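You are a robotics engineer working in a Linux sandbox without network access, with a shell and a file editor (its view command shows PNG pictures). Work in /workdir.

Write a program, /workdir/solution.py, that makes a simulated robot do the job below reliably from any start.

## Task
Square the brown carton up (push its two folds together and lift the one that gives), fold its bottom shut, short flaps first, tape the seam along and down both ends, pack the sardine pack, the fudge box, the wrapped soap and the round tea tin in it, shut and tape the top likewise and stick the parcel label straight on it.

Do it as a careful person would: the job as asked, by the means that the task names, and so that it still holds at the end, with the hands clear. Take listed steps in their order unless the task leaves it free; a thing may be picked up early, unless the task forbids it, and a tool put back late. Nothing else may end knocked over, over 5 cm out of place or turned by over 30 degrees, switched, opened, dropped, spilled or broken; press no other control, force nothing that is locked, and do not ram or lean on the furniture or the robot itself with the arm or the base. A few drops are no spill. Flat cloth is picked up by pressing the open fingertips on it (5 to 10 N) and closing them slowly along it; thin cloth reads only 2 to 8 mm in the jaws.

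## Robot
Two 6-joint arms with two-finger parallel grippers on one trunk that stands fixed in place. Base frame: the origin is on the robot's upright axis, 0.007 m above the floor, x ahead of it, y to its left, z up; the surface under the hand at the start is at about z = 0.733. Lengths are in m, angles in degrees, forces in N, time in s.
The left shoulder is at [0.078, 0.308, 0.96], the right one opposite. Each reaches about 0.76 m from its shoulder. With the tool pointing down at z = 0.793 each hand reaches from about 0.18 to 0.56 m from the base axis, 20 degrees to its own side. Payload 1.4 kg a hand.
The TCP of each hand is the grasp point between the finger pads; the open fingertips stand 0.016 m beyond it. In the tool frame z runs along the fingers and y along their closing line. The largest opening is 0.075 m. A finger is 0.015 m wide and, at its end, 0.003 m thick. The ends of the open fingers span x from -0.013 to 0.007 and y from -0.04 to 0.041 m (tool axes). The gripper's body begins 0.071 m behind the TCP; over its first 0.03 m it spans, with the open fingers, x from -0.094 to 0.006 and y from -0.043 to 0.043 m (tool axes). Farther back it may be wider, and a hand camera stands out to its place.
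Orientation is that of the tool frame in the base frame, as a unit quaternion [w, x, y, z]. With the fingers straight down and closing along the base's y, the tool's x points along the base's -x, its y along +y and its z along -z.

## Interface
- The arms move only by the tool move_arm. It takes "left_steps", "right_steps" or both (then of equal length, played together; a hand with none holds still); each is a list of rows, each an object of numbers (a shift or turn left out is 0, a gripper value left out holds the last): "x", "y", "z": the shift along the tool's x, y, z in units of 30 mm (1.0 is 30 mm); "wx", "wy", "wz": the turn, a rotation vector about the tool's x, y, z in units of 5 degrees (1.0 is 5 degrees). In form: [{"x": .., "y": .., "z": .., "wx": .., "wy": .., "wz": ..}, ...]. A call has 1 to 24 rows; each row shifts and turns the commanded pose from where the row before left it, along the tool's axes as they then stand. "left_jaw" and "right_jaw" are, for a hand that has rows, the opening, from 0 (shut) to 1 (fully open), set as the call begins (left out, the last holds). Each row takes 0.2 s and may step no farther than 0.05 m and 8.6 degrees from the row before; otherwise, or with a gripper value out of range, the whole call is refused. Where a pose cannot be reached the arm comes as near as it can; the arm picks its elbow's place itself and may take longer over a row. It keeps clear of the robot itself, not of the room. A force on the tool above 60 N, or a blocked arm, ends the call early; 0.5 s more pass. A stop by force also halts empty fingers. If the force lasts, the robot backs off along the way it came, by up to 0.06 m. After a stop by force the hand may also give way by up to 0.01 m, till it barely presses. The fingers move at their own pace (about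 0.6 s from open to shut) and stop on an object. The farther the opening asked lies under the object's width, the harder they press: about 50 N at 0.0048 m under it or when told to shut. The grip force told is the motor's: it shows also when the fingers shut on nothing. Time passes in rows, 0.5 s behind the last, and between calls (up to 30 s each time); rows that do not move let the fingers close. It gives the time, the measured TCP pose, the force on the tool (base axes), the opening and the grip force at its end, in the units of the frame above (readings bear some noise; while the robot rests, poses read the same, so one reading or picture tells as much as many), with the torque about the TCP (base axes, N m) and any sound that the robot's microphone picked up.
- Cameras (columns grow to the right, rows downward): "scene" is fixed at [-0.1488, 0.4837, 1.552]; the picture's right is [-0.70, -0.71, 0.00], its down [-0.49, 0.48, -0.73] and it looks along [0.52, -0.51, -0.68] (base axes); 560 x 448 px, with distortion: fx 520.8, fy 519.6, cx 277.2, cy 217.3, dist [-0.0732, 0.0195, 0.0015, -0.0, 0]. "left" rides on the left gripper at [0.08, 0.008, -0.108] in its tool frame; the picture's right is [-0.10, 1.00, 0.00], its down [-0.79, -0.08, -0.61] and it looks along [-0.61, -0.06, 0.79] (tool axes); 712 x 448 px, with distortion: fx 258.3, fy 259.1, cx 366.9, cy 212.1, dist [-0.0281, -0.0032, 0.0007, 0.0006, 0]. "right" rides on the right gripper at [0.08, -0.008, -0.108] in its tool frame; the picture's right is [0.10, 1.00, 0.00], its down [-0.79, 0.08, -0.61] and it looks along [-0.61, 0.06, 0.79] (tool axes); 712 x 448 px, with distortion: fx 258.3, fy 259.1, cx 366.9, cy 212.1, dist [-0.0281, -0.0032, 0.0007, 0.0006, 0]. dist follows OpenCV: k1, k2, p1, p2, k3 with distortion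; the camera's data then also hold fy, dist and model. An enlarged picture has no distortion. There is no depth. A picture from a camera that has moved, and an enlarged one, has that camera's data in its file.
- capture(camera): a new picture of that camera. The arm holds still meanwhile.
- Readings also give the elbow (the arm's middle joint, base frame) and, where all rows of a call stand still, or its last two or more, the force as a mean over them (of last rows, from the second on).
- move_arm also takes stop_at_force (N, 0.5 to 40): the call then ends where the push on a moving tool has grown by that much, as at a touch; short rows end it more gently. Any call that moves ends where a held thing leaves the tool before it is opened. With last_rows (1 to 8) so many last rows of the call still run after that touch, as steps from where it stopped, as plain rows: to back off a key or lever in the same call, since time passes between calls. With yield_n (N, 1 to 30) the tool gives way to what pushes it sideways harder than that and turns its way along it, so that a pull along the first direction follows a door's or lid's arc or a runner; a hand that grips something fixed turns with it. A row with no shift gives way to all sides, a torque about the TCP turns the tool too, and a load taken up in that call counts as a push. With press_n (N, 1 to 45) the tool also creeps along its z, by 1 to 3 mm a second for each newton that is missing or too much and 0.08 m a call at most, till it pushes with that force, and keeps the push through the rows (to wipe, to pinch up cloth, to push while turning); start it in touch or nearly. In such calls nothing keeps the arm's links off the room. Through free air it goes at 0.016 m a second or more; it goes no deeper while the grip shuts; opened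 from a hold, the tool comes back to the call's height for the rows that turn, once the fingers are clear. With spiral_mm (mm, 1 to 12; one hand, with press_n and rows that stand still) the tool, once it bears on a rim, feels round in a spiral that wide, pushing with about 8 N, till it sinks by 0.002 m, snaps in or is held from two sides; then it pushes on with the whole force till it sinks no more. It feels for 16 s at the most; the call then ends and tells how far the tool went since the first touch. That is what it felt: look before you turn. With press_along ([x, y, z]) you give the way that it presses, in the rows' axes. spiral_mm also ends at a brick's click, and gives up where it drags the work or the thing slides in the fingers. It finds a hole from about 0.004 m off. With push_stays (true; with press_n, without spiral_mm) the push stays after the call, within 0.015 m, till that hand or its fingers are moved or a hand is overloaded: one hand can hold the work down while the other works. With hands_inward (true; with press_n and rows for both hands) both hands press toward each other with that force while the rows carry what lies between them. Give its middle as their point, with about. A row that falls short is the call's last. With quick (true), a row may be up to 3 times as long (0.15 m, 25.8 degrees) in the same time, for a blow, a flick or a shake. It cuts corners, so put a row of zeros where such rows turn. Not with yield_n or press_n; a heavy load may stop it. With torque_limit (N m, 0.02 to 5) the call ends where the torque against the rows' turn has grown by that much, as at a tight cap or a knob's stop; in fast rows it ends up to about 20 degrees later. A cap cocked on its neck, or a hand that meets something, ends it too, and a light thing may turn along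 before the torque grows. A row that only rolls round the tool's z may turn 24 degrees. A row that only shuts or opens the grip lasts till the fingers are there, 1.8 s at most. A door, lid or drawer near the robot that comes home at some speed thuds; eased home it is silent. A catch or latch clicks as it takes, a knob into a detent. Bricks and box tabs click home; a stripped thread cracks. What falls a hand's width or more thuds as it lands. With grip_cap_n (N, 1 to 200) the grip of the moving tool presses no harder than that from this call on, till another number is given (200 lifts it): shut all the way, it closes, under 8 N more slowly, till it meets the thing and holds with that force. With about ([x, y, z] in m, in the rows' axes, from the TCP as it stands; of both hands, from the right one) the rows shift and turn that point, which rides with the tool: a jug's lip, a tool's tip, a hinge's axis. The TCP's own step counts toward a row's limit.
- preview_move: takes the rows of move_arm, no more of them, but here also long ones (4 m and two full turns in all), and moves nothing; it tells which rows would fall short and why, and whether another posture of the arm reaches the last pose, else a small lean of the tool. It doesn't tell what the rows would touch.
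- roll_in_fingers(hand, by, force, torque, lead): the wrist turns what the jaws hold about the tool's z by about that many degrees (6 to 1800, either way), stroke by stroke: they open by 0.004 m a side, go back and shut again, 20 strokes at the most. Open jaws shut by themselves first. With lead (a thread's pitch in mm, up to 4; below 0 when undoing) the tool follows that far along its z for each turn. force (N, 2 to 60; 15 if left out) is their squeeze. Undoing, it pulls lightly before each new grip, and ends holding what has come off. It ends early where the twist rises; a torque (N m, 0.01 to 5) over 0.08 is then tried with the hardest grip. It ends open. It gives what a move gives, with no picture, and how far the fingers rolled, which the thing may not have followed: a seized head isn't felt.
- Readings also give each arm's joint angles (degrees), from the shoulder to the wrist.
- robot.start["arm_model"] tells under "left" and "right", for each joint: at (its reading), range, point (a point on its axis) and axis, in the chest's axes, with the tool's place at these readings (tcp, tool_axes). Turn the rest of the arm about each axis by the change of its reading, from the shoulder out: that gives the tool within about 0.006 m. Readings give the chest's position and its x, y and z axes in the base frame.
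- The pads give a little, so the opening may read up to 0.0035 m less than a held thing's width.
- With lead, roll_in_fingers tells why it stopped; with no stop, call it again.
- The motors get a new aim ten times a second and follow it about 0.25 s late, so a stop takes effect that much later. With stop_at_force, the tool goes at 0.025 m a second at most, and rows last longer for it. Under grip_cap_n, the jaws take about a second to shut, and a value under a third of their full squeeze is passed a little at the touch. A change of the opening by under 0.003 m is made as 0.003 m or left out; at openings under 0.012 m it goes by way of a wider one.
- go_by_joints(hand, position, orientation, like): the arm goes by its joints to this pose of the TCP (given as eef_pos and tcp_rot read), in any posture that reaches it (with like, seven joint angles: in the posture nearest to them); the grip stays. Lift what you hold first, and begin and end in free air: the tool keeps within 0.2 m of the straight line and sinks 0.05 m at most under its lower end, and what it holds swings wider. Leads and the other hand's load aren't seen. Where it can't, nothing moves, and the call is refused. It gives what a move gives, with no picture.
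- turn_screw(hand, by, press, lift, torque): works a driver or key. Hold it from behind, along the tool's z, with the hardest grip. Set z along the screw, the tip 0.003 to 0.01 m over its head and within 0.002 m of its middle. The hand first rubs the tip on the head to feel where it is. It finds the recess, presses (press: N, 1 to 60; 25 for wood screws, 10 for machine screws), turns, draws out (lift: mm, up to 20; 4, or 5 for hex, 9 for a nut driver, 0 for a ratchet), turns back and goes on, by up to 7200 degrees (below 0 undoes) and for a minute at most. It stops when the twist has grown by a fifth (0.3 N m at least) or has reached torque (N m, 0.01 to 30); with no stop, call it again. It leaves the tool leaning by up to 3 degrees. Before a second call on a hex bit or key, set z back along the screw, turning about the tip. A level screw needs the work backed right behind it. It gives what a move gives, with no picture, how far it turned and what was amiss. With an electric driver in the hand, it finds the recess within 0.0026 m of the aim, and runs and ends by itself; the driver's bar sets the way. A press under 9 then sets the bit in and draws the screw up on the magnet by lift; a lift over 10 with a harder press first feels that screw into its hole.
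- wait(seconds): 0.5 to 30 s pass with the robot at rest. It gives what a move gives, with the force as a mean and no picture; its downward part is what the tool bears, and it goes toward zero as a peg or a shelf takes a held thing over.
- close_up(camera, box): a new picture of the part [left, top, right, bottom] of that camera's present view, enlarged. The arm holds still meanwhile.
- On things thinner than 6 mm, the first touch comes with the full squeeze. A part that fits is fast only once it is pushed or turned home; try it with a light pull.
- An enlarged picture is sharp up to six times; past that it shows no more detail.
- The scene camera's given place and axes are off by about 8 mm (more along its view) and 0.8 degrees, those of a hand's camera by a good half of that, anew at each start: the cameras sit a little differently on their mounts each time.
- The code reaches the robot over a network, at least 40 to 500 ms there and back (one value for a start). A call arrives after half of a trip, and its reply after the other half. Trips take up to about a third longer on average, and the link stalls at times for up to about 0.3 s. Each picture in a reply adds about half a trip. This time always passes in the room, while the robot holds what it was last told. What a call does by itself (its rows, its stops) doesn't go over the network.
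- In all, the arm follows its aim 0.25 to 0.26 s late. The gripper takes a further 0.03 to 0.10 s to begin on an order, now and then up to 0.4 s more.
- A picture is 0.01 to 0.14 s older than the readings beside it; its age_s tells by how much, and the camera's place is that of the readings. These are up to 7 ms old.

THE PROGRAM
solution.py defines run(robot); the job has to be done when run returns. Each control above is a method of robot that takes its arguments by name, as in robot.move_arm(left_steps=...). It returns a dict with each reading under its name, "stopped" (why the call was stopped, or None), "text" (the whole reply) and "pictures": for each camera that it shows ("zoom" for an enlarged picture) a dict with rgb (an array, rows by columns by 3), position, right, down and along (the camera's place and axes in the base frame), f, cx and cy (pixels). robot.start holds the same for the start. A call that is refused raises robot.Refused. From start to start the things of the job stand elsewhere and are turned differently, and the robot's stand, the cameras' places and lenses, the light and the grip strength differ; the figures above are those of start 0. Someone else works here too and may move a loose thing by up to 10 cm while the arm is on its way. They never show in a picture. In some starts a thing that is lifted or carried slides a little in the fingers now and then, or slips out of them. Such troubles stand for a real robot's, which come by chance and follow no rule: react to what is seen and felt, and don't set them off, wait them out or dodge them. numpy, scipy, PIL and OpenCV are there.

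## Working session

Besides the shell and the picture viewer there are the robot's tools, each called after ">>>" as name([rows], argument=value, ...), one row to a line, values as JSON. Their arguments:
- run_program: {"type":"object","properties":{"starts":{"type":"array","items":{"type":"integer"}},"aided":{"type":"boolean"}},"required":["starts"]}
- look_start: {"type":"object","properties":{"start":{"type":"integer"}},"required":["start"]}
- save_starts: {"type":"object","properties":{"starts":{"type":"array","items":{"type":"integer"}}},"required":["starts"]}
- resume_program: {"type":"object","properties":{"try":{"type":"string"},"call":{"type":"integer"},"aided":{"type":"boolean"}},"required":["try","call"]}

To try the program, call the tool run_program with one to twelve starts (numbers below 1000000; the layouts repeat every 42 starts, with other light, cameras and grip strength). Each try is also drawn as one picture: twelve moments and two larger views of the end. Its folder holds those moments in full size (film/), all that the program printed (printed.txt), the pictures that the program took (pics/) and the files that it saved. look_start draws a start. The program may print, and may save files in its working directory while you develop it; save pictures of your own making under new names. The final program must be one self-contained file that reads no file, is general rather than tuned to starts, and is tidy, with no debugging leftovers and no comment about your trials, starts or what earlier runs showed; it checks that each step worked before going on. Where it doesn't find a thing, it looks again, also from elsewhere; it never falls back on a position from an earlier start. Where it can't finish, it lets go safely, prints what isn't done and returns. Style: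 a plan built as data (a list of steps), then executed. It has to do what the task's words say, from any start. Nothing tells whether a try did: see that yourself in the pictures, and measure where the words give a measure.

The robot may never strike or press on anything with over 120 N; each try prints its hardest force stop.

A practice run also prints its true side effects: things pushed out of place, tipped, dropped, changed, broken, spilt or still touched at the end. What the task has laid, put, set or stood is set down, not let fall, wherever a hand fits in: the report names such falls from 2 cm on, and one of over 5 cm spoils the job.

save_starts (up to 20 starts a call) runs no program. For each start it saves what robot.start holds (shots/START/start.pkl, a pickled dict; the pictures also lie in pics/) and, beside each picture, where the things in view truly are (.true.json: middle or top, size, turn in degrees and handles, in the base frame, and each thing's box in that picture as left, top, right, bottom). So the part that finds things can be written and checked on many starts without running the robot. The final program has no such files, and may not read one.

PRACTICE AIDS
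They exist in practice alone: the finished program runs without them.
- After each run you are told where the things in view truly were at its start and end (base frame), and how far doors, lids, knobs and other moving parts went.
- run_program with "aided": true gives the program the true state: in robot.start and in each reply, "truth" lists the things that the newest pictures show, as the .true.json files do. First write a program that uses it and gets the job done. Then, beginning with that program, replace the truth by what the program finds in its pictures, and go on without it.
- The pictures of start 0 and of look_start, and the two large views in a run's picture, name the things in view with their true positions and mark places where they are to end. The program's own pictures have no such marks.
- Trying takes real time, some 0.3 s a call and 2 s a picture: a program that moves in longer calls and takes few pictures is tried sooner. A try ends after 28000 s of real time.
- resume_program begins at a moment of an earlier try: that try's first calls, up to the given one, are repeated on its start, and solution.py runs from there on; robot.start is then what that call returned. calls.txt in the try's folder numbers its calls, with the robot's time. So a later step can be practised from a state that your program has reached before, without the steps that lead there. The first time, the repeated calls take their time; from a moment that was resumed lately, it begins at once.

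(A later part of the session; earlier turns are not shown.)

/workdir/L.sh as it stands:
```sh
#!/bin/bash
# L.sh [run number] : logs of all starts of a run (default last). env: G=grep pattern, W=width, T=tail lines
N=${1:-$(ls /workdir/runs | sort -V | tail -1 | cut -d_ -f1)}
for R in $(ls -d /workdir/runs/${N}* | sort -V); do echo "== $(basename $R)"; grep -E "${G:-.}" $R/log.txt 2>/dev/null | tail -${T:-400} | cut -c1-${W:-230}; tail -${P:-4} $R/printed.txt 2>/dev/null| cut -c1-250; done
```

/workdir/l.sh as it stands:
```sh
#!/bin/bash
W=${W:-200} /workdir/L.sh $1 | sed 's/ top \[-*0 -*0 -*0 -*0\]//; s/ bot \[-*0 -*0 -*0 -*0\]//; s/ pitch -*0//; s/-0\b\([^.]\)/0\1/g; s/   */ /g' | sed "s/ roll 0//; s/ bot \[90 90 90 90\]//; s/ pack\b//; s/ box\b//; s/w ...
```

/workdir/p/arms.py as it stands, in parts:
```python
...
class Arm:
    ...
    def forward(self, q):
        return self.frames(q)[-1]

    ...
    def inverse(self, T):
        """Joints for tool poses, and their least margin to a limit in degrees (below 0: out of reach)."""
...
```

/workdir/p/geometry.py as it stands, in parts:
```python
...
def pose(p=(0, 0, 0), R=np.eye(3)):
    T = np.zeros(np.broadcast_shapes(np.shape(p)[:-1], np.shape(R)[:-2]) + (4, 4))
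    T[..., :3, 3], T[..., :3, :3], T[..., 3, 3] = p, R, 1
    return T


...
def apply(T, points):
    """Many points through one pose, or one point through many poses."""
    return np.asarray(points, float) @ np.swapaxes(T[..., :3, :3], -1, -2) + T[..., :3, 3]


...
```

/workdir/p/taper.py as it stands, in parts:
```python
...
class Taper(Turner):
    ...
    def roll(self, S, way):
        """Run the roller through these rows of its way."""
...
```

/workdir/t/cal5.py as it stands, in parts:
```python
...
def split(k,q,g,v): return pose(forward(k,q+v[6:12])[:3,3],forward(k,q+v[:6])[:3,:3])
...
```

View /workdir/v/a.png

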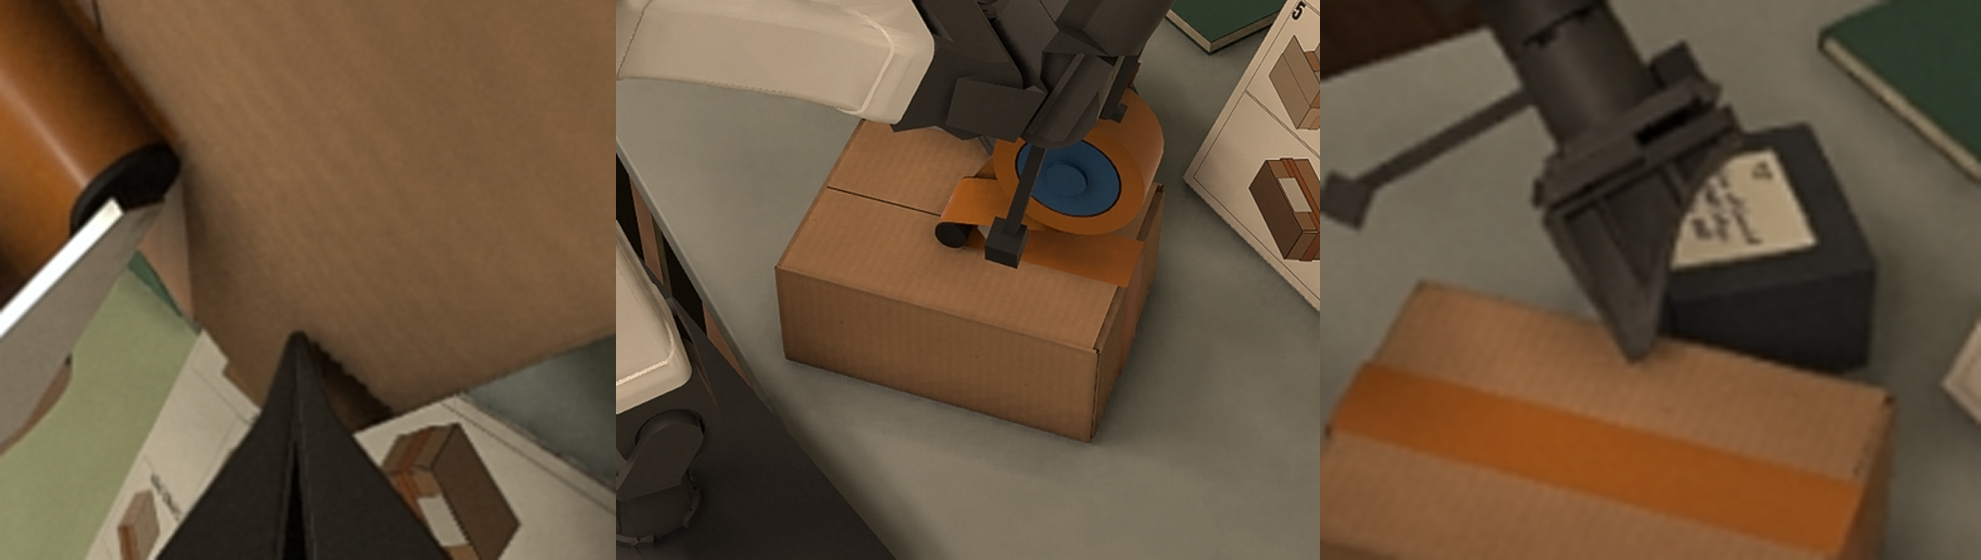

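```bash
cd /workdir; cat > t/q1.py <<'E'
import sys; sys.path.insert(0,'/workdir/p')
from labeller import *
import pickle,glob
for run in ('072','073','082','083'):
  last=None
  for f in sorted(glob.glob(f'runs/{run}_start3/shot*.pkl'),key=lambda f:int(f.split('shot')[-1][:-4])):
    d=pickle.load(open(f,'rb')); r=d['last']
    if r['left_contact_force'][2]>12 and r['left_eef_pos']!=last:
        last=r['left_eef_pos']
        T=pose(r['left_eef_pos'],Rotation.from_quat(np.roll(r['left_tcp_rot'],-1)).as_matrix())
        a=Arm('left',d['trim'][:18]); T=a.forward(AS_READ['left'].inverse(T)[0]+a.offsets)
        print(run,f[-8:-4],r['left_grip_width'],r['left_contact_force'],'z-row',T[2,:3],mm(apply(T,TIP)))
E
python3 t/q1.py; grep -n "def tip_on" -A8 p/former.py; ./l.sh 073 | grep -v " roll " | sed -n '1,60p' | cut -c1-170
```

```text
072 t419 0.0744 [-3.6, 7.5, 20.5] z-row [-0.62  -0.005 -0.785] [ 355. -161.  925.]
072 t461 0.0 [-3.9, 2.4, 21.7] z-row [-0.552 -0.755 -0.355] [ 452. -177.  926.]
073 t420 0.0744 [-3.8, 7.2, 21.1] z-row [-0.62  -0.005 -0.785] [ 355. -158.  926.]
073 t474 0.0 [3.7, -1.2, 21.9] z-row [-0.547 -0.755 -0.362] [ 449. -181.  927.]
082 t980 0.0744 [-3.6, 7.5, 22.5] z-row [-0.486 -0.007 -0.874] [ 344. -162.  846.]
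082 1059 0.0 [-2.5, 1.0, 21.5] z-row [-0.287 -0.817 -0.5  ] [ 437. -179.  840.]
083 t978 0.0744 [-0.1, -3.2, 24.3] z-row [-0.488 -0.006 -0.873] [ 344. -161.  844.]
083 1019 0.0 [2.2, -0.3, 20.4] z-row [-0.285 -0.813 -0.507] [ 436. -178.  840.]
083 1051 0.0 [0.6, -0.6, 22.2] z-row [-0.28  -0.814 -0.508] [ 436. -178.  839.]
38:def tip_on(point, turns, *normals):
39-    """Tool poses whose shut fingertips touch, at the point, the faces with these normals."""
40-    return tip_at(point + sum((np.abs(n @ turns) @ [0.008, 0.003, 0])[..., None] * n for n in normals), turns)
41-
42-
43-class Former(Mover):
44-    """Squares the carton, turns it over and folds its flaps."""
45-
46-    def fold_pushes(self, carton, angles, but=()):
== 073_start3
382 begin 06:39:42 (/workdir/runs/071_start3/ck0382.pkl 1.3)
382 pick tape gun ((r 2.5))
387 seen tape gun 0.72/0.72 156 [519 -818 28] 9 ERR [-1 -5 0] -0.4 []
391 gripped 22 22 57.6
395 held tape gun 0.592 143 [-1 0 2] [0 -2 0] (ERR [-2 -3 4] roller [-1 -5 3])
398 tape ((r 0) (l 0.2) (l 1.6))
406 held tape gun 0.585 179 [5 -1 1] [0 2 0] (ERR [0 -1 3] roller [2 -2 3])
409 tape ((r 0) (l 0.2) (l 1.7))
416 held tape gun 0.596 175 [-1 -1 1] [0 0 0] (ERR [2 0 -1] roller [2 0 -1])
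418 strain left:(153 28) 9
419 strain left:(137 24) 1
433 rips 2 of 3
447 again 4
464 rips 7 of 7
469 second ((l 1.7))
473 strain left:(170 27) 5
486 rips 5 of 5
502 rips 3 of 3
510 rips 0 of 0
513 call move_arm None (the left forearm leant on something, up to 6 N)
514 STEP 9 tape | sim 725 wall 217 cpu 5
517 held tape gun 0.488 211 [-2 2 -2] [-2 -1 0] (ERR [5 -4 2] roller [3 -2 -2])
517 put tape gun ((r 2.1)) [304 -790 771]
523 landed [-1 2 -3] [0 0 -4]
528 seen tape gun 0.74/0.74 133 [491 -824 33] 0 ERR [0 -4 5] -0.1 []
528 gun is off by 22 9.15
528 STEP 10 return_gun | sim 743 wall 240 cpu 6
531 turn 0.752 ((l 0) (r 0.3)) [390 -225] 122
556 ([390 -225 53] (([1 6 -10] [6 -9 -1]) ([-2 -2 -6] [-5 9 -1]))) TRUE [392 -227 52] yaw 125 c 90 top [1 0 0 1]
564 seen carton 0.84/0.84 438 [393 -225 52] yaw 125 c 90 top [1 0 0 1] ERR [0 1 0] -0.7 [0 0 0 0 -1 0 0 0 0]
564 STEP 11 turn_over | sim 790 wall 288 cpu 9
```

```bash
cd /workdir; cat p/former.py
```

```text
from mover import *

# ---------------------------------------------------------------- forming the carton

# The ways in which the four edges of the shut fingers run from their tip.
FINGER_EDGES = grid((0, -1), (-0.29, 0.29), [-1])
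PINCH, LOOSE, CARTON_WEIGHT = 0.05, 0.018, 1.4

# The corner's angle when the newly opened carton is let go, and that to which it is bent to stay square.
SPRUNG, OVERSQUARE = 62, 131

# Where both arms reach all round the flat carton: x, y and the heading of its length.
OPENING_SPOT = np.array([0.43, -0.24, 80])

# The same for the standing carton, whose best heading depends on the work.
WORK_SPOT, FOLDING, TAPING = np.array([0.41, -0.2]), 116, 123


def sheared(carton, corner, share=0.5):
    """The carton with another corner angle; it stays in place this share of the way from its front wall to its back wall."""
    other = bent(carton, {"corner": corner})
    shift = carton_plates(carton)["back"].pose[:3, 3] - carton_plates(other)["back"].pose[:3, 3]
    return other._replace(pose=pose(share * shift) @ other.pose)


def tipped(carton):
    """The lying carton, with its bottom end raised."""
    edge = apply(carton.pose, [0, -(WIDTH + CARD) / 2, HEIGHT / 2 + FLAP])
    return carton._replace(pose=pose(edge, rot(carton.pose[:3, 0], 25)) @ pose(-edge) @ carton.pose)


def slant(turns, outward):
    """By how many degrees the shut fingers' foremost edge leans outward from upright."""
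    edges = turns @ FINGER_EDGES.T
    return np.degrees(np.arctan2(outward @ edges, Z @ edges)).min(-1)


def tip_on(point, turns, *normals):
    """Tool poses whose shut fingertips touch, at the point, the faces with these normals."""
    return tip_at(point + sum((np.abs(n @ turns) @ [0.008, 0.003, 0])[..., None] * n for n in normals), turns)


class Former(Mover):
    """Squares the carton, turns it over and folds its flaps."""

    def fold_pushes(self, carton, angles, but=()):
        """For both hands: the ways of their tips at the two folds, from above the table through these corner angles.

        The tips' edge lies level and bears on the crease itself, where a push opens the carton most easily."""
        G, choices, others = ground(carton.pose, self.table), [], [None] * (len(angles) + 2)
        skew, tilt, roll, along = grid(range(-75, 76, 10), range(15, 56, 5), (90, -90), (0, -0.018, 0.018, -0.033, 0.033)).T
        for side in SIDES:
            out = SIGN[side] * G[:3, 0]
            turns = rot(Z, heading(-out) + skew) @ rot(Y, 180 - tilt) @ rot(Z, roll)
            creases = [[-0.12, 0, 0.004] - rot(Y, a) @ X * (0.17 if a < 80 else 0.145) if side == "right" else [0.12, 0, 0.0035] for a in angles]
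            poses = [tip_on(apply(G, crease + along[:, None] * Y - 0.0015 * Z), turns, out) for crease in creases]
            poses = [pose(0.02 * out + 0.04 * Z) @ poses[0], pose(0.009 * out) @ poses[0]] + poses
            stages = [Stage(P, 0, self.solids("carton", *but), moved(pose(-0.012 * out), shape("carton", bent(carton, {"corner": a}))), other=q)
                      for P, a, q in zip(poses, [2, 2, *angles], others)]
            Q = self.arms[side].inverse(poses[2])[0]
            stages.append(Stage(pose(0.02 * Z) @ self.arms[side].forward(Q + self.give(side, Q, -30 * out)), 0, ()))
            prefer = (along / 0.04) ** 2 + (skew / 60) ** 2 + ((tilt - 38) / (22 if side == "right" else 14)) ** 2 + np.maximum(0, 1 - slant(turns, out) / 8) ** 2
            choices.append(self.choose(side, stages, prefer))
            others = self.arms[side].inverse(choices[-1].poses)[0]
        return choices

    def feel_table(self, choices):
        """Ease the tips onto the table under their second poses. Gives their poses, corrected by the heights felt."""
        goals = {c.side: tip_on(np.r_[apply(c.poses[1], TIP)[:2], self.table], c.poses[1][:3, :3], Z) for c in choices}
        self.creep({side: pose(0.012 * Z) @ goal for side, goal in goals.items()}, tries=1, speed=0.07)
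        self.move(goals, GENTLY, push={side: -4 * Z for side in goals})
        log("   table felt", [(mm(self.lag(side)), self.effort(side).round()) for side in goals])  #D
        return {c.side: pose(-np.clip(self.lag(c.side)[2] - 0.001, -0.008, 0.008) * Z) @ c.poses for c in choices}

    def opening_cost(self, carton):
        """How hard the flat carton is to open and take where it lies, were the goods out of the way."""
        left, right = self.fold_pushes(carton, (2, 25, 60, 88), GOODS)
        tube, others = bent(carton, {"corner": 90}), [self.arms["right"].inverse(right.poses[-2])[0]] * 2
        return max(left.cost, right.cost, self.pinch_for("left", ("back", "bottom"), [tube, tipped(tube)], others, (0, -12, -24)).cost)

    def nudge_plan(self, carton, trouble):
        """The push on an edge that brings the flat carton nearest to where it is easily opened, if any does."""
        G, slab = ground(carton.pose, self.table) @ pose(-0.085 * X), np.array([0.206, 0.1355, 0.004])
        edge, along, aside, length = grid((0, 90, 180, 270), np.linspace(-0.88, 0.88, 7), (-11, 0, 11), (0.03, 0.06, 0.095)).T
        normals = rot(Z, edge) @ X
        points, ways = (normals + along[:, None] * np.cross(Z, normals)) * slab * [1, 1, 0], -rot(Z, edge + aside) @ X
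        lever = np.cross(points, ways)[:, 2]
        twist = np.c_[ways, np.outer(lever / 0.12 ** 2, Z)] * (length / (1 + (lever / 0.12) ** 2))[:, None]
        places = [G @ nudge(share * twist) for share in (0, 0.25, 0.5, 0.75, 1)]
        fixed, hands = self.solids("carton", *GOODS), [Solid(pose([0.245 * s, 0, 0.045]), (0.03, 0.02, 0.02)) for s in (1, -1)]

        def badness(P):
            yaw = np.degrees(np.arctan2(P[:, 1, 0], P[:, 0, 0]))
            return (((np.c_[P[:, :2, 3], yaw] - OPENING_SPOT) / [0.07, 0.12, 16]) ** 2).sum(1) + self.crowding(P, hands, fixed, 0.03, 9) / 5

        def squeeze(P):
            return self.crowding(P, [Solid(pose(0.01 * Z), slab)], self.solids("carton"), 0.015, 0.06)

        loss = badness(places[-1]) - badness(G[None]) + np.maximum(0, np.max([squeeze(P) for P in places[2::2]], 0) - squeeze(G[None])) + 3 * length

        def plan(n):
            out, choices = G[:3, :3] @ normals[n], []
            poses = [tip_on(apply(P[n], points[n] + 0.002 * Z), ANY_TURN, out, Z) for P in places]
            poses = [pose(0.014 * out + 0.045 * Z) @ poses[0], pose(0.012 * out) @ poses[0]] + poses
            for side in SIDES:
                J = self.arms[side].jacobian(self.arms[side].inverse(poses[4])[0], TIP)
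                sinking = (J[:, 2] * (-out @ J) / STIFFNESS).sum(1) / (J[:, 2] ** 2 / STIFFNESS).sum(1)
                prefer = np.maximum(0, sinking) ** 2 + np.minimum(0, slant(ANY_TURN, out) / 25) ** 2 + 2 + 2 * ANY_TURN[:, 2, 2]
                choices.append(self.choose(side, [Stage(P, 0, self.solids("carton")) for P in poses], prefer))
            choice = cheapest(choices)
            after = carton._replace(pose=places[-1][n] @ inv(G) @ carton.pose)
            return (choice.cost + min(self.opening_cost(after), 6)) / 3 if choice.cost < FAIR else 99, (choice, out, after)

        cost, made = cheapest_of(loss, plan, 60)
        log("   nudge", badness(G[None]), cost, made[0].side, made[0].cost, mm(made[2].pose[:2, 3]), heading(made[2].pose[:3, 0]))  #D
        return made if cost < min(trouble, 6) / 3 + 0.5 * (trouble > FAIR) else None

    def lay_handy(self, attempt):
        """Push the flat carton by its edges to where both hands can get at it, and move the goods that are in the way."""
        standing = resting(bent(self.carton, {"corner": 90})._replace(pose=self.carton.pose @ turn(X, 90)), self.table)
        places, cost = self.work_spots([standing], but=GOODS)
        work = Solid(places[cost.argmin()] @ standing.pose, (LENGTH / 2 + 0.065, WIDTH / 2 + 0.04, 0.3))
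        self.make_room(work, Solid(ground(self.carton.pose, self.table) @ pose(-0.085 * X), (0.3, 0.1, 0.3)))
        for pushes in range(9):
            trouble = self.opening_cost(self.watch())
            log("   opening cost", trouble)  #D
            plan = pushes < 8 and trouble > (1.8 if pushes else 2.5) and self.nudge_plan(self.carton, trouble)
            if not plan:
                break
            choice, out, after = plan
            self.make_way(choice)
            self.come_to([choice])
            way = self.feel_table([choice])[choice.side]
            for goal in way[1:]:
                self.creep({choice.side: goal}, 0.002, 2, 5, {choice.side: [out, np.cross(Z, out)]}, speed=0.05)
                log("     push", mm(self.point(choice.side)[2] - self.table), mm(self.lag(choice.side)), self.effort(choice.side).round())  #D
                if np.linalg.norm(self.effort(choice.side)) > 9:
                    break
            self.move({choice.side: pose(0.01 * out + 0.05 * Z) @ self.hand(choice.side)})
            self.things["carton"] = after
            self.step_back(choice.side)
        G, hand = ground(self.carton.pose, self.table), np.vstack(hand_parts(0))
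        low = carry(inv(G) @ self.fold_pushes(self.carton, (2, 88), GOODS)[0].poses[1], hand)
        low = low[low[:, 2] - hand[:, 3] < 0.06]
        if self.fold_pushes(self.carton, (2, 88))[0].cost > 2:
            self.make_room(Solid(G @ pose((low.min(0) + low.max(0)) / 2), np.ptp(low, axis=0) / 2 + [0.04, 0.04, 0.3]), work)

    def raise_walls(self, carton, attempt):
        """Push the carton's folds together, and lift the right one till the walls stand upright. The right hand stays on it."""
        corner = angle(carton, "corner") if angle(carton, "corner") > 6 else 2
        angles = [corner] + [a for a in (12, 25, 40, 60, 75, 88, 100, 88) if a > corner + 5 or a > 80]
        choices = self.fold_pushes(carton, angles)
        log("   folds", why(*choices))  #D
        self.come_to(choices)
        self.check_still(carton, 0.006)
        left_up, right_up, most = ((0.001, 0.001, 23), (0.001, -0.001, 25), (0.001, 0.003, 25), (0.002, -0.003, 28))[attempt % 4]
        ways = {side: pose(up * Z) @ way for (side, way), up in zip(self.feel_table(choices).items(), (left_up, right_up))}
        span = unit((apply(ways["left"][2], TIP) - apply(ways["right"][2], TIP)) * [1, 1, 0])
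        self.creep({side: way[1] for side, way in ways.items()}, 0.0015, speed=0.06)
        self.creep({side: pose(-0.002 * SIGN[side] * span) @ way[2] for side, way in ways.items()}, 0.002, 2, 4, dict.fromkeys(SIDES, [X, Y]), speed=GENTLY)
        forces = np.interp(angles, (12, 25, 40, 75, 90), (most if corner < 12 else 16, 15, 10, 5, 1.5))
        for n, force in [(2, 3), (2, 0.4 * forces[0]), *enumerate(forces, 2)]:
            a = math.radians(angles[n - 2])
            push = {"left": -force * math.cos(a) * span - min(2, 0.4 * force) * Z, "right": force * (math.cos(a) * span - math.sin(a) * Z)}
            self.move({side: way[n] for side, way in ways.items()}, 0.07 if n > 2 else GENTLY, 3 * (n == 2), push=push)
            apart = np.linalg.norm(self.point("left") - self.point("right")) + 0.0007 * np.linalg.norm(self.effort("right")) - 0.008
            peek("truth", (n, force, mm(apart), [(mm(apply(inv(ground(carton.pose, self.table)), self.point(k))), self.effort(k).round()) for k in SIDES])) if force == 3 or n in (7, 9, 10) else None  #D
            self.things["carton"] = bent(carton, {"corner": angles[n - 2]})
            if apart > 0.406 if a > 0.6 else apart < abs(0.24 + 0.17 * np.exp(1j * a)) - 0.014:
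                self.move({side: way[n:1:-1] for side, way in ways.items()}, 0.07, push={side: 0.2 * push[side] for side in SIDES})
                self.move({side: way[1::-1] for side, way in ways.items()}, 0.07)
                raise Failed("the carton did not open")
            if angles[n - 2] > 95:
                self.wait(8)
        self.move({"left": pose([0.012 * span + 0.001 * Z, 0.028 * span + 0.006 * Z, 0.028 * span + 0.05 * Z]) @ ways["left"][2]}, 0.05)

    def pinch_for(self, side, hinge, cartons, others=(), skews=(0,), slip_out=False):
        """The best way for a hand to pinch a flap and take the carton through these states.

        It may come in askew to the flap, and it may leave by slipping out backwards, with the jaws just loose."""
        lean, flip, off, skew = grid(range(-70, 71, 10), (0, 180), np.linspace(-1, 1, 7), skews).T
        plates = [carton_plates(carton) for carton in cartons]
        flaps = [P.pop(hinge) for P in plates]
        at, turns = np.outer(off * (flaps[0].half[0] - (0.02 if slip_out else 0.035)), X) + (FLAP / 2 - 0.018) * Z, rot(Y, 180 + lean) @ rot(Z, flip)
        entry, held, out = pose(at, rot(X, skew) @ turns), pose(at, turns), pose(0.055 * Z - 0.015 * turns[:, :, 2])
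        solids, rests = self.solids("carton"), [list(P.values()) for P in plates]
        stages = [Stage(flaps[0].pose @ out @ entry, PINCH, solids + rests[0] + flaps[:1]), Stage(flaps[0].pose @ entry, PINCH, solids, rests[0])]
        stages += [Stage(flap.pose @ held, CARD, solids, rest) for flap, rest in zip(flaps[1:], rests[1:])]
        leaving = (held @ pose(-0.075 * Z), LOOSE) if slip_out else (out @ held, PINCH)
        stages.append(Stage(flaps[-1].pose @ leaving[0], leaving[1], solids + rests[-1] + flaps[-1:] * slip_out))
        stages[:len(others)] = [stage._replace(other=q) for stage, q in zip(stages, others)]
        return self.choose(side, stages, 0.5 * off ** 2 + (lean / 80) ** 2 + (skew / 30) ** 2)

    def work_spots(self, cartons, yaw=FOLDING, step=0.02, yaws=None, but=()):
        """Moves for the standing carton in these states, and what each costs for lack of room and of reach. The first leaves it in place."""
        B = sheared(cartons[0], 90).pose
        steps = np.r_[[[*(B[:2, 3] - WORK_SPOT), heading(B[:3, 0])]], grid(*[np.arange(-4, 5) * step] * 2, yaws or yaw + np.arange(-3, 4) * 200 * step)]
        places = pose(np.c_[WORK_SPOT + steps[:, :2], np.zeros(len(steps))], rot(Z, wrap(steps[:, 2] - steps[0, 2], 180))) @ pose(-B[:3, 3] * [1, 1, 0])
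        unhandy = ((steps[:, :2] / 0.045) ** 2).sum(1) + np.minimum((wrap(steps[:, 2] - yaw, 180) / 6) ** 2, 4)
        return places, np.max([self.crowding(places, shape("carton", c), self.solids("carton", *but), 0.045, 0.03) for c in cartons], 0) + unhandy * min(1, 0.02 / step) ** 2

    def pinch(self, carton, choices):
        self.come_to(choices, (PINCH, PINCH))
        self.check_still(carton)
        self.creep({c.side: c.poses[1] for c in choices}, 0.004, 2, 5)
        for c in choices:
            if not 0.0012 < self.grip(c.side, 0) < 0.0065:
                raise Failed("the jaws missed the flap")

    def take_through(self, cartons, choices, numbers):
        """Take the pinched carton through those of its states."""
        for n in numbers:
            self.things["carton"], landing = cartons[n], n == len(cartons) - 1
            for c in choices:
                middle = apply(inv(c.poses[n + 1]), sheared(cartons[n], 90).pose[:3, 3]) if len(choices) == 1 else TIP
                self.load[c.side] = Load(weight=0 if landing else CARTON_WEIGHT / len(choices), middle=middle)
            self.move({c.side: c.poses[n + 1] for c in choices}, 0.035 if landing else 0.1)
            self.shoot("scene")  #D
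            peek("truth", (mm(cartons[n].pose[:3, 3] - self.table * Z), cartons[n].form[0], [(mm(self.opening(c.side)), mm(self.lag(c.side))) for c in choices]))  #D
            if min(self.opening(c.side) for c in choices) < 0.001:
                raise Failed("the flap slipped out of the jaws")

    def let_go(self, choices):
        for c in choices:
            self.grip(c.side, PINCH)
        self.move({c.side: c.poses[-1] for c in choices})
        self.step_back(*[c.side for c in choices])

    def open_up(self, attempt):
        """Open the flat carton. While the right hand holds it so, the left one takes a bottom flap and stands it on its top flaps."""
        if attempt:
            self.find_carton()
        if abs(self.watch().pose[2, 2]) > 0.7:
            return
        self.raise_walls(self.carton, attempt)
        self.step_back("left")
        carton = self.watch(*[bent(self.carton, {"corner": a}) for a in (90, 60, 30)], free=["left"])
        if angle(carton, "corner") < 70:
            raise Failed("the carton sank back")
        B = carton.pose
        standing = resting(carton._replace(pose=B @ turn(X, 90)), self.table)
        places, cost = self.work_spots([sheared(standing, SPRUNG, 1)], FOLDING, 0.04, range(58, 150, 15))

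        def plan(n):
            way = [resting(carton._replace(pose=P), self.table + 0.05) for P in blend(tipped(carton).pose, places[n] @ standing.pose, np.array([0.3, 0.65, 1]))]
            way = [sheared(c, a, 1) for c, a in zip(way, (70, 65, SPRUNG))]
            cartons = [carton, sheared(tipped(carton), 76, 1), *way, resting(way[-1], self.table)]
            choice = self.pinch_for("left", ("back", "bottom"), cartons, [self.joints("right")] * 2, (0, -12, -24))
            return choice.cost + sum(self.crowding(pose()[None], shape("carton", c), self.solids("carton"), 0.02, 1)[0] for c in way[:2]), (cartons, [choice])

        cost, (cartons, choices) = cheapest_of(cost + np.random.default_rng(attempt).uniform(0, 0.7, len(cost)), plan, 60)
        log("   stand", cost, why(*choices), mm(cartons[-1].pose[:2, 3]), heading(cartons[-1].pose[:3, 0]))  #D
        self.pinch(carton, choices)
        self.move({"right": pose(0.04 * Z - 0.02 * B[:3, 0]) @ self.hand("right")})
        self.lookout("right", cartons[-1].pose[:3, 3], 0.48, 0.34)
        self.take_through(cartons, choices, range(1, 6))
        self.let_go(choices)
        self.watch(*[sheared(self.carton, a, 1) for a in (SPRUNG, 50, 85)])

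    def shift_by_flap(self, attempt):
        """Move the standing carton by a flap to where the hands can best work on it."""
        carton = self.watch()
        places, cost = self.work_spots([carton])
        if cost[0] > cost.min() + 0.8 + 0.5 * attempt:
            goal, end = places[cost.argmin()] @ carton.pose, "top" if carton.pose[2, 2] > 0 else "bottom"
            cartons = [carton._replace(pose=P) for P in (carton.pose, *pose(0.015 * Z) @ blend(carton.pose, goal, np.array([0, 1])), goal)]
            choices = [cheapest(self.pinch_for(side, (wall, end), cartons) for wall in WALLS for side in SIDES)]
            self.pinch(carton, choices)
            self.take_through(cartons, choices, (1, 2, 3))
            self.let_go(choices)
            if gap(self.watch().pose, goal)[0] > 0.025:
                raise Failed("the carton is not where it was put")

    def square(self, attempt):
        """With a flap in each hand, lean the walls the other way till the creases yield, and set the carton down square."""
        carton = self.watch()
        states = [sheared(carton, a) for a in (90, OVERSQUARE, 90)]
        places, cost = self.work_spots(states[:2])

        def plan(n):
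            cartons = [carton, carton] + [c._replace(pose=places[n] @ c.pose) for c in states + states[:1]]
            cartons[1:-1], found = [resting(c, self.table + 0.015) for c in cartons[1:-1]], []
            for first in LONG:
                left = self.pinch_for("left", (first, "bottom"), cartons)
                for second in set(WALLS) - {first} if left.cost < DOABLE else ["left"]:
                    right = self.pinch_for("right", (second, "bottom"), cartons, self.arms["left"].inverse(left.poses)[0])
                    found.append((left.cost + right.cost + 1.5 * (second in SHORT), (cartons, (first, second), [left, right])))
            return cheapest(found)

        cost, (cartons, walls, choices) = cheapest_of(cost + np.random.default_rng(attempt).uniform(0, 0.5, len(cost)), plan, 4)
        log("   true", walls, why(*choices), mm(cartons[-1].pose[:2, 3]), heading(cartons[-1].pose[:3, 0]))  #D
        self.pinch(carton, choices)
        self.take_through(cartons, choices, (1, 2, 3))
        self.wait(15)
        self.take_through(cartons, choices, (4, 5))
        aim = 90
        for _ in range(4):
            skew = angle(self.watch(cartons[-1], free=()), "corner") - 90
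            if abs(skew) < 1.2:
                break
            aim -= skew
            planned, wanted = carton_plates(cartons[-1]), carton_plates(sheared(cartons[-1], aim))
            self.move({c.side: wanted[wall].pose @ inv(planned[wall].pose) @ c.poses[-2] for c, wall in zip(choices, walls)}, GENTLY)
        self.let_go(choices)
        if abs(angle(self.watch(), "corner") - 90) > 2.5:
            raise Failed("the carton did not stay square")
```

```bash
cd /workdir; cat p/closer.py p/turner.py
```

```text
from former import *

# ---------------------------------------------------------------- folding the flaps shut

# What it takes at a fingertip to fold a short flap and a long one.
FLAP_FORCES = 3.5, 6.5

# A long flap keeps the short ones down when it is half shut. Two that are no more than ajar can be pressed shut with one open hand.
HALF_SHUT, AJAR = 50, 40

# The middle of the fingers' slanting backs, in the tool frame.
BACKS = np.array([-0.048, 0, -0.0235])


def spring_back(most):
    """The angle at which a flap comes to rest after it was folded this far."""
    return 0.66 * (most - 12)


def seam_frame(carton):
    """A level frame in the middle of the upper end's shut face, with x along the seam towards the robot's left."""
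    along = unit(carton.pose[:3, 0] * [1, 1, 0])
    middle = np.mean([carton_plates(carton)[wall].pose[:3, 3] for wall in WALLS], 0) + (HEIGHT + CARD) / 2 * Z
    return pose(middle, axes(Z, along * np.sign(along @ [-0.5, 0.87, 0])))


def touching(plate, points, turns):
    """Tool poses with the shut tips at points on a plate, backed off till the hand just touches it; and by how far."""
    balls, poses = np.vstack(hand_parts(0)), tip_at(apply(plate.pose, points), turns)
    local = carry(inv(plate.pose) @ poses, balls)
    over = (np.abs(local[..., 0]) < plate.half[0] + 0.004) & (np.abs(local[..., 2]) < plate.half[2] + 0.006)
    back = np.where(over, plate.half[1] + balls[:, 3] - local[..., 1], 0).max(-1)
    return pose(back[..., None] * plate.pose[:3, 1]) @ poses, back


class Closer(Former):
    """Folds an end of the carton shut."""

    def stroke(self, side, hinge, cartons, turns, spots, prefer, others, swept=()):
        """The best way for a hand to come to a flap and push it through the carton's states, while the other arm takes these postures.

        Of the turns, one is picked for the stroke's second half, and then another to begin with."""
        plates = [carton_plates(carton) for carton in cartons]
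        flaps, solids, count = [P.pop(hinge) for P in plates], self.solids("carton"), len(cartons)
        plates[-1].update(enumerate(swept))

        def stages_for(numbers, runs, spots):
            poses, backs = zip(*[touching(flaps[n], spots, R) for n, R in zip(numbers, runs)])
            stages = [Stage(P, 0, solids, list(plates[n].values()), other=others[n]) for n, P in zip(numbers, poses)]
            return stages, (np.array(backs) ** 2).mean(0) / 0.015 ** 2

        stages, cost = stages_for(range(count // 2 + 1, count), [turns] * count, spots)
        best = self.choose(side, stages, prefer + cost).index
        swing = logm(turns[best].T @ turns)
        near = np.flatnonzero((np.linalg.norm(swing, axis=1) < 1) & (spots == spots[best]).all(1))
        shares = np.clip(1.2 - 1.2 * np.arange(count) / (count // 2 + 1), 0, 1)
        stages, cost = stages_for(range(count), [turns[best] @ expm(share * swing[near]) for share in shares], spots[best])
        outward = flaps[0].pose[:3, 1]
        coming = [Stage(pose(0.03 * outward + 0.05 * Z) @ stages[0].poses, 0, solids + shape("carton", cartons[0]), other=others[0]),
                  stages[0]._replace(poses=pose(0.015 * outward) @ stages[0].poses)]
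        return self.choose(side, coming + stages, 0.5 * (prefer[near] + prefer[best]) + cost + (swing[near] ** 2).sum(1))

    def short_strokes(self, carton, end, most):
        """The hands push the short flaps towards each other at their middles, which leaves the carton square and in place."""
        along, plates = seam_frame(carton)[:3, 0], carton_plates(carton)
        hinges = [(wall, end) for wall in sorted(SHORT, key=lambda wall: -plates[wall].pose[:3, 3] @ along)]
        cartons = [bent(carton, dict(zip(hinges, pair))) for pair in np.linspace([angle(carton, hinge) for hinge in hinges], most, 9)]
        choices, others, spots = [], [None] * 9, np.tile((0.06 - FLAP / 2) * Z, (len(ANY_TURN), 1))
        for side, hinge in zip(SIDES, hinges):
            choices.append(self.stroke(side, hinge, cartons, ANY_TURN, spots, np.zeros(len(spots)), others))
            others = self.arms[side].inverse(choices[-1].poses[2:])[0]
        return hinges, cartons, choices

    def bridge(self, carton, hinge, others):
        """The right hand's way to hold both short flaps down with its fingers' slanting backs, while the left one bends a long flap."""
        S = seam_frame(carton)
        aside = -carton_plates(carton)[hinge[0]].pose[:3, 1]
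        lean, twist, off = grid(range(-12, 13, 4), range(-20, 21, 4), (0.014, 0.02, 0.026, 0.032, 0.038)).T
        turns = S[:3, :3] @ rot(Z, 180 + twist) @ rot(X, lean) @ rot(Y, 225)
        down = pose(S[:3, 3] + off[:, None] * aside - 0.001 * Z - turns @ BACKS, turns)
        held = carton_plates(bent(carton, {hinge: HALF_SHUT}))
        stages = [Stage(P, 0, self.solids("carton"), [held[wall, hinge[1]] for wall in LONG], other=q) for q in others for P in (pose(0.1 * Z) @ down, down)]
        return self.choose("right", stages, (twist / 30) ** 2 + (lean / 25) ** 2)

    def long_bend(self, carton, hinge, waiting=None):
        """How the left hand bends a long flap in its jaws, which doesn't shove the carton as a push would; and the carton then.

        The right hand holds the short flaps down, unless it is waiting in the given posture on the other long flap."""
        carton = bent(carton, {(wall, hinge[1]): 90 for wall in SHORT})
        if angle(carton, hinge) > AJAR - 8:
            return [], carton
        cartons = [bent(carton, {hinge: a}) for a in (*np.linspace(angle(carton, hinge), HALF_SHUT, 3), HALF_SHUT + 21)]
        if flap_angles(carton, LONG, hinge[1]).max() > 20:
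            return [self.pinch_for("left", hinge, cartons, [waiting] * 5, slip_out=True)], cartons[-1]
        waiting = self.arms["right"].inverse(self.bridge(carton, hinge, [None]).poses[1])[0]
        pinch = self.pinch_for("left", hinge, cartons, [waiting] * 4, slip_out=True)
        return [pinch, self.bridge(carton, hinge, self.arms["left"].inverse(pinch.poses[[1, 3]])[0])], cartons[-1]

    def long_stroke(self, carton, hinge, other=None):
        """The right tip's way to shut a bent long flap, leaving room for the other one to follow; and the carton's states."""
        cartons, along = [bent(carton, {hinge: a}) for a in np.linspace(angle(carton, hinge), 91, 3)], seam_frame(carton)[:3, 0]
        turns, off = np.tile(ANY_TURN, (3, 1, 1)), np.repeat([0.01, -0.015, -0.04], len(ANY_TURN))
        spots = np.outer(off * np.sign(carton_plates(carton)[hinge].pose[:3, 0] @ along), X) + (0.064 - FLAP / 2) * Z
        prefer, facing = 8 * np.maximum(0, 0.4 - turns[:, :, 2] @ along) ** 2 + ((off + 0.02) / 0.05) ** 2, (LONG[hinge[0] == LONG[0]], hinge[1])
        swept = [carton_plates(bent(carton, {facing: a}))[facing] for a in (35, 55, 75) if a > angle(carton, facing)]
        return self.stroke("right", hinge, cartons, turns, spots, prefer, [other, None, None], swept), cartons

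    def long_cost(self, carton, hinges):
        """What it costs to fold the long flaps in this order. One that is bent already should come first."""
        cost, waiting = max(0, angle(carton, hinges[1]) - angle(carton, hinges[0]) - 5) / 2, None
        for hinge in hinges:
            choices, carton = self.long_bend(carton, hinge, waiting)
            stroke, (*_, carton) = self.long_stroke(carton, hinge)
            cost, waiting = cost + sum(choice.cost for choice in choices + [stroke]), self.arms["right"].inverse(stroke.poses[-1])[0]
        return cost

    def push_flaps(self, hinges, cartons, ways):
        """Take the hands along their ways, a pose for each state of the carton, and push as hard as their flaps need."""
        hinges, force = dict(zip(ways, hinges)), FLAP_FORCES[hinges[0][0] in LONG]
        for n, carton in enumerate(cartons[1:], 1):
            inward = {side: -carton_plates(carton)[hinge].pose[:3, 1] for side, hinge in hinges.items()}
            self.things["carton"] = bent(self.carton, {hinge: max(spring_back(angle(carton, hinge)), angle(self.carton, hinge)) for hinge in hinges.values()})
            for _ in range(4):
                self.creep({side: way[n] for side, way in ways.items()}, 0.005, 2, 6, inward, speed=0.06, push={side: force * inward[side] for side in ways})
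                behind = np.mean([self.lag(side) @ inward[side] for side in ways])
                log("     push", n, force, [(mm(self.lag(k)), self.effort(k).round()) for k in ways])  #D
                force = np.clip(force + 200 * behind, 2, 14)
                if behind < (0.003 if carton is cartons[-1] else 0.008):
                    break
            if n % 2 == (len(cartons) - 1) % 2:  #D
                self.shoot("scene", corners(shape("carton", carton)))  #D
                peek("truth", ([round(angle(carton, h)) for h in hinges.values()]))  #D
            if behind > 0.015:
                self.move({side: way[n::-1] for side, way in ways.items()})
                raise Failed("a flap does not give")

    def crease_short(self, attempt):
        """Bend the short bottom flaps in between the long ones, held in the jaws: a push on them would flatten the carton again."""
        for hinge in ((wall, "bottom") for wall in SHORT):
            carton = self.watch()
            if angle(carton, hinge) < 24:
                cartons = [bent(carton, {hinge: a}) for a in (angle(carton, hinge), 25, 42, 57, 33)]
                choice = cheapest(self.pinch_for(side, hinge, cartons) for side in SIDES)
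                log("   crease", why(choice))  #D
                self.make_way(choice)
                self.pinch(carton, [choice])
                self.creep({choice.side: choice.poses[2:5]}, 0.003, 2, 4, speed=0.07, push={choice.side: -Z})
                self.wait(2)
                self.shoot("scene")  #D
                peek("truth", (mm(self.lag(choice.side)), self.effort(choice.side).round()))  #D
                self.move({choice.side: choice.poses[5]}, 0.07)
                self.things["carton"] = cartons[-1]
                self.let_go([choice])
        if flap_angles(self.watch(), SHORT, "bottom").min() < 22:
            raise Failed("a short flap did not stay bent")

    def fold_short(self, attempt, end):
        """Fold the short flaps in, and on beyond shut, so that they spring back as little as may be."""
        carton = self.watch()
        if flap_angles(carton, SHORT, end).min() < 62:
            hinges, cartons, choices = self.short_strokes(carton, end, 132 if end == "bottom" else 116)
            log("   short", why(*choices))  #D
            self.come_to(choices)
            self.check_still(carton)
            self.move({c.side: c.poses[1] for c in choices})
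            self.creep({c.side: c.poses[2] for c in choices}, 0.003, 2, 4, speed=0.06)
            self.push_flaps(hinges, cartons, {c.side: c.poses[2:] for c in choices})
            self.wait(2)
            back = [n for n, c in enumerate(cartons, 2) if angle(c, hinges[0]) > 90][::-1]
            self.move({c.side: [*c.poses[back], self.drawn_back(c.side, c.poses[back[-1]], 0.11)] for c in choices})
            self.step_back()
            if flap_angles(self.watch(), SHORT, end).min() < 60 - 3 * attempt:
                raise Failed("the short flaps sprang back too far")

    def let_rise(self, hinge):
        """Take the right tip off a long flap, along the way on which that springs back."""
        rise = np.array([(0.002, 0.017), (0.009, 0.033), (0.02, 0.05)]) @ [carton_plates(self.carton)[hinge[0]].pose[:3, 1], Z]
        self.bias["right"] = np.zeros(6)
        self.move({"right": self.hand("right")}, rest=1)
        self.move({"right": pose(rise) @ self.hand("right")}, 0.06)
        self.things["carton"] = bent(self.carton, {hinge: spring_back(90)})
        self.move({"right": self.drawn_back("right", self.hand("right"), 0.04)})

    def shut_long(self, hinge, held):
        """Fold a long flap, and leave the right tip on it. That tip may be holding the other one down at first."""
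        carton = self.carton
        choices, after = self.long_bend(carton, hinge, held and self.joints("right"))
        log("   long", hinge, why(*choices))  #D
        if choices:
            pinch = choices[0]
            if not held:
                self.make_way(pinch)
            self.pinch(carton, [pinch])
            for bridge in choices[1:]:
                self.come_to([bridge])
                self.creep({"right": bridge.poses[1]}, 0.003, 3, 5, speed=0.07, push={"right": -2 * Z})
                self.creep({"left": pinch.poses[2:4]}, 0.004, 2, 5, speed=0.05, push={"left": -5 * Z})
                self.move({"right": bridge.poses[0]})
            self.creep({"left": pinch.poses[2 * len(choices):5]}, 0.004, 2, 5, speed=0.05, push={"left": -5 * Z})
            self.shoot("scene", corners(shape("carton", carton)))  #D
            peek("truth", ("bent", mm(self.opening("left")), mm(self.lag("left")), self.effort("left").round()))  #D
            self.things["carton"] = after
        if held:
            self.let_rise(held)
        if angle(self.watch(free=()), hinge) < angle(after, hinge) - 14:
            raise Failed("a long flap did not bend")
        stroke, cartons = self.long_stroke(self.carton, hinge, self.joints("left"))
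        self.come_to([stroke])
        self.move({"right": stroke.poses[1]})
        self.creep({"right": stroke.poses[2]}, 0.003, 2, 4, speed=0.06)
        if choices:
            self.move({"right": stroke.poses[2]}, rest=1, push={"right": -7 * Z})
            self.release("left", LOOSE)
            self.move({"left": self.hand("left") @ inv(pinch.poses[-2]) @ pinch.poses[-1]})
        self.push_flaps([hinge], cartons, {"right": stroke.poses[2:]})
        self.move({"right": stroke.poses[-1]}, rest=4, push={"right": -9 * Z})
        self.things["carton"] = bent(self.carton, {hinge: 90})

    def fold_long(self, attempt, end):
        """Fold the long flaps over the short ones."""
        carton = self.watch()
        if flap_angles(carton, LONG, end).min() < AJAR:
            first, second = min(([(wall, end) for wall in walls] for walls in (LONG, LONG[::-1])), key=lambda hinges: self.long_cost(carton, hinges))
            self.shut_long(first, None)
            self.shut_long(second, first)
            self.let_rise(second)
            self.step_back()
            if flap_angles(self.watch(), LONG, end).min() < AJAR:
                raise Failed("the long flaps sprang back too far")
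from closer import *

# ---------------------------------------------------------------- moving the carton between both hands

CLAMP = 11

# Held at this point of its short walls, the carton swings open end up and hangs aslant. It needs this height to swing.
PIVOT, SWING = np.array([0, 0.022, 0.039]), 0.172


class Turner(Closer):
    """Moves the carton, once its folded flaps have stiffened it, clamped between the shut fingertips."""

    def clamp_for(self, cartons, pivot):
        """The best way for both hands to press on the short walls, at this point of them, while the carton goes through these states."""
        solids, choices, others = self.solids("carton"), [], ()
        for side in SIDES:
            normals = [SIGN[side] * seam_frame(carton)[:3, 0] for carton in cartons]
            facing = normals[0] @ ANY_TURN
            stages = []
            for carton, normal in zip(cartons, normals):
                turns = rot(Z, heading(normal) - heading(normals[0])) @ ANY_TURN
                poses = tip_at(apply(carton.pose, pivot) + (LENGTH + CARD) / 2 * normal, turns) @ pose(np.tanh(8 * facing) * [0.008, 0.003, 0])
                stages.append(Stage(poses, 0, solids, shape("carton", carton)))
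            before, after = (Stage(pose(0.045 * normals[n]) @ stages[n].poses, 0, solids + stages[n].touched) for n in (0, -1))
            stages = [before, *stages, after]
            stages[:len(others)] = [stage._replace(other=q) for stage, q in zip(stages, others)]
            choices.append(self.choose(side, stages, 3 * (facing[:, 2] + 0.75) ** 2))
            others = self.arms[side].inverse(choices[-1].poses)[0]
        return choices

    def clamp_through(self, cartons, choices):
        """Clamp the carton, take it through its states, and let it go."""
        self.come_to(choices)
        self.check_still(cartons[0], 0.008)
        self.creep({c.side: blend(c.poses[0], c.poses[1], np.array([0.75])) for c in choices}, 0.003, 2, 4, speed=0.06)
        self.move({c.side: c.poses[1] for c in choices}, GENTLY)
        for n, carton in enumerate(cartons):
            along, aloft = seam_frame(carton)[:3, 0], 0 < n < len(cartons) - 1
            self.load = {side: Load(weight=aloft * CARTON_WEIGHT / 2) for side in SIDES}
            self.creep({c.side: c.poses[n + 1] for c in choices}, 0.006, 1 + (n > 0), 4, speed=0.05, rest=3,
                       push={side: -SIGN[side] * CLAMP * along for side in SIDES})
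            self.things["carton"] = carton
            self.shoot("scene")  #D
            peek("truth", (mm(carton.pose[:3, 3] - self.table * Z), [(mm(self.lag(s)), self.effort(s).round()) for s in SIDES]))  #D
            if np.linalg.norm(self.point("left") - self.point("right")) < LENGTH - 0.025:
                raise Failed("the carton slipped from between the hands")
        self.ease(*SIDES)
        self.move({c.side: c.poses[-1] for c in choices}, 0.06)
        self.step_back()

    def shift(self, carton, places, costs, further_cost=lambda there: 0):
        """Move the carton by the best of these poses."""
        def plan(n):
            goal = places[n] @ carton.pose
            cartons = [carton._replace(pose=P) for P in (carton.pose, *pose(0.012 * Z) @ blend(carton.pose, goal, np.array([0, 1])), goal)]
            choices = self.clamp_for(cartons, np.sign(goal[2, 2]) * 0.03 * Z)
            return max(FAIR, *(c.cost for c in choices)) - FAIR + further_cost(cartons[-1]), (cartons, choices)

        cartons, choices = cheapest_of(costs, plan, 25)[1]
        log("   shift", why(*choices), mm(cartons[-1].pose[:2, 3]), heading(cartons[-1].pose[:3, 0]))  #D
        self.clamp_through(cartons, choices)
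        far, turned = gap(self.watch().pose, cartons[-1].pose)
        if far > 0.02 or turned > 4.5:
            raise Failed("the carton is not where it was put")

    def set_handy(self, attempt, yaw):
        """Move the carton to where the hands can best work on it, with its length at this heading, unless it stands about so."""
        carton = self.watch()
        places, cost = self.work_spots([carton], yaw, 0.0125)
        log("   handy", cost[0], cost.min())  #D
        if cost[0] > cost.min() + 0.6 + 0.5 * attempt:
            self.shift(carton, places, cost)

    def turn_over(self, attempt):
        """Lift the carton by its open end, so that it swings round, and set it down on its taped bottom."""
        carton = self.watch()
        if carton.pose[2, 2] > 0.9:
            return
        upright = resting(carton._replace(pose=ground(carton.pose, 0)), self.table)
        places, cost = self.work_spots([upright])

        def plan(n):
            goal, way = places[n // 2] @ upright.pose, (1, -1)[n % 2]
            pivot, edge = PIVOT * [1, way, 1], np.array([0, -way * (WIDTH + CARD) / 2, -(HEIGHT + CARD) / 2])
            landing = goal @ pose(edge, rot(X, way * np.array([38, 26, 13, 0]))) @ pose(-edge)
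            swings = pose([*apply(carton.pose, pivot)[:2], self.table + SWING], upright.pose[:3, :3] @ rot(X, way * np.array([32, -10, 80, 120]))) @ pose(-pivot)
            cartons = [carton._replace(pose=P) for P in (carton.pose, swings[0], pose(0.02 * Z) @ landing[0], *landing)]
            choices = self.clamp_for(cartons, pivot)
            room = self.crowding(np.r_[swings, landing], shape("carton", carton._replace(pose=pose())), self.solids("carton"), 0.025, 1).max()
            return room + sum(c.cost for c in choices), (cartons, choices)

        cost, (cartons, choices) = cheapest_of(np.repeat(cost, 2) + np.random.default_rng(attempt).uniform(0, 0.3, 2 * len(cost)), plan, 10)
        log("   turn", cost, why(*choices), mm(cartons[-1].pose[:2, 3]), heading(cartons[-1].pose[:3, 0]))  #D
        self.clamp_through(cartons, choices)
        if self.find_carton().pose[2, 2] < 0.9:
            raise Failed("the carton did not land on its bottom")
```

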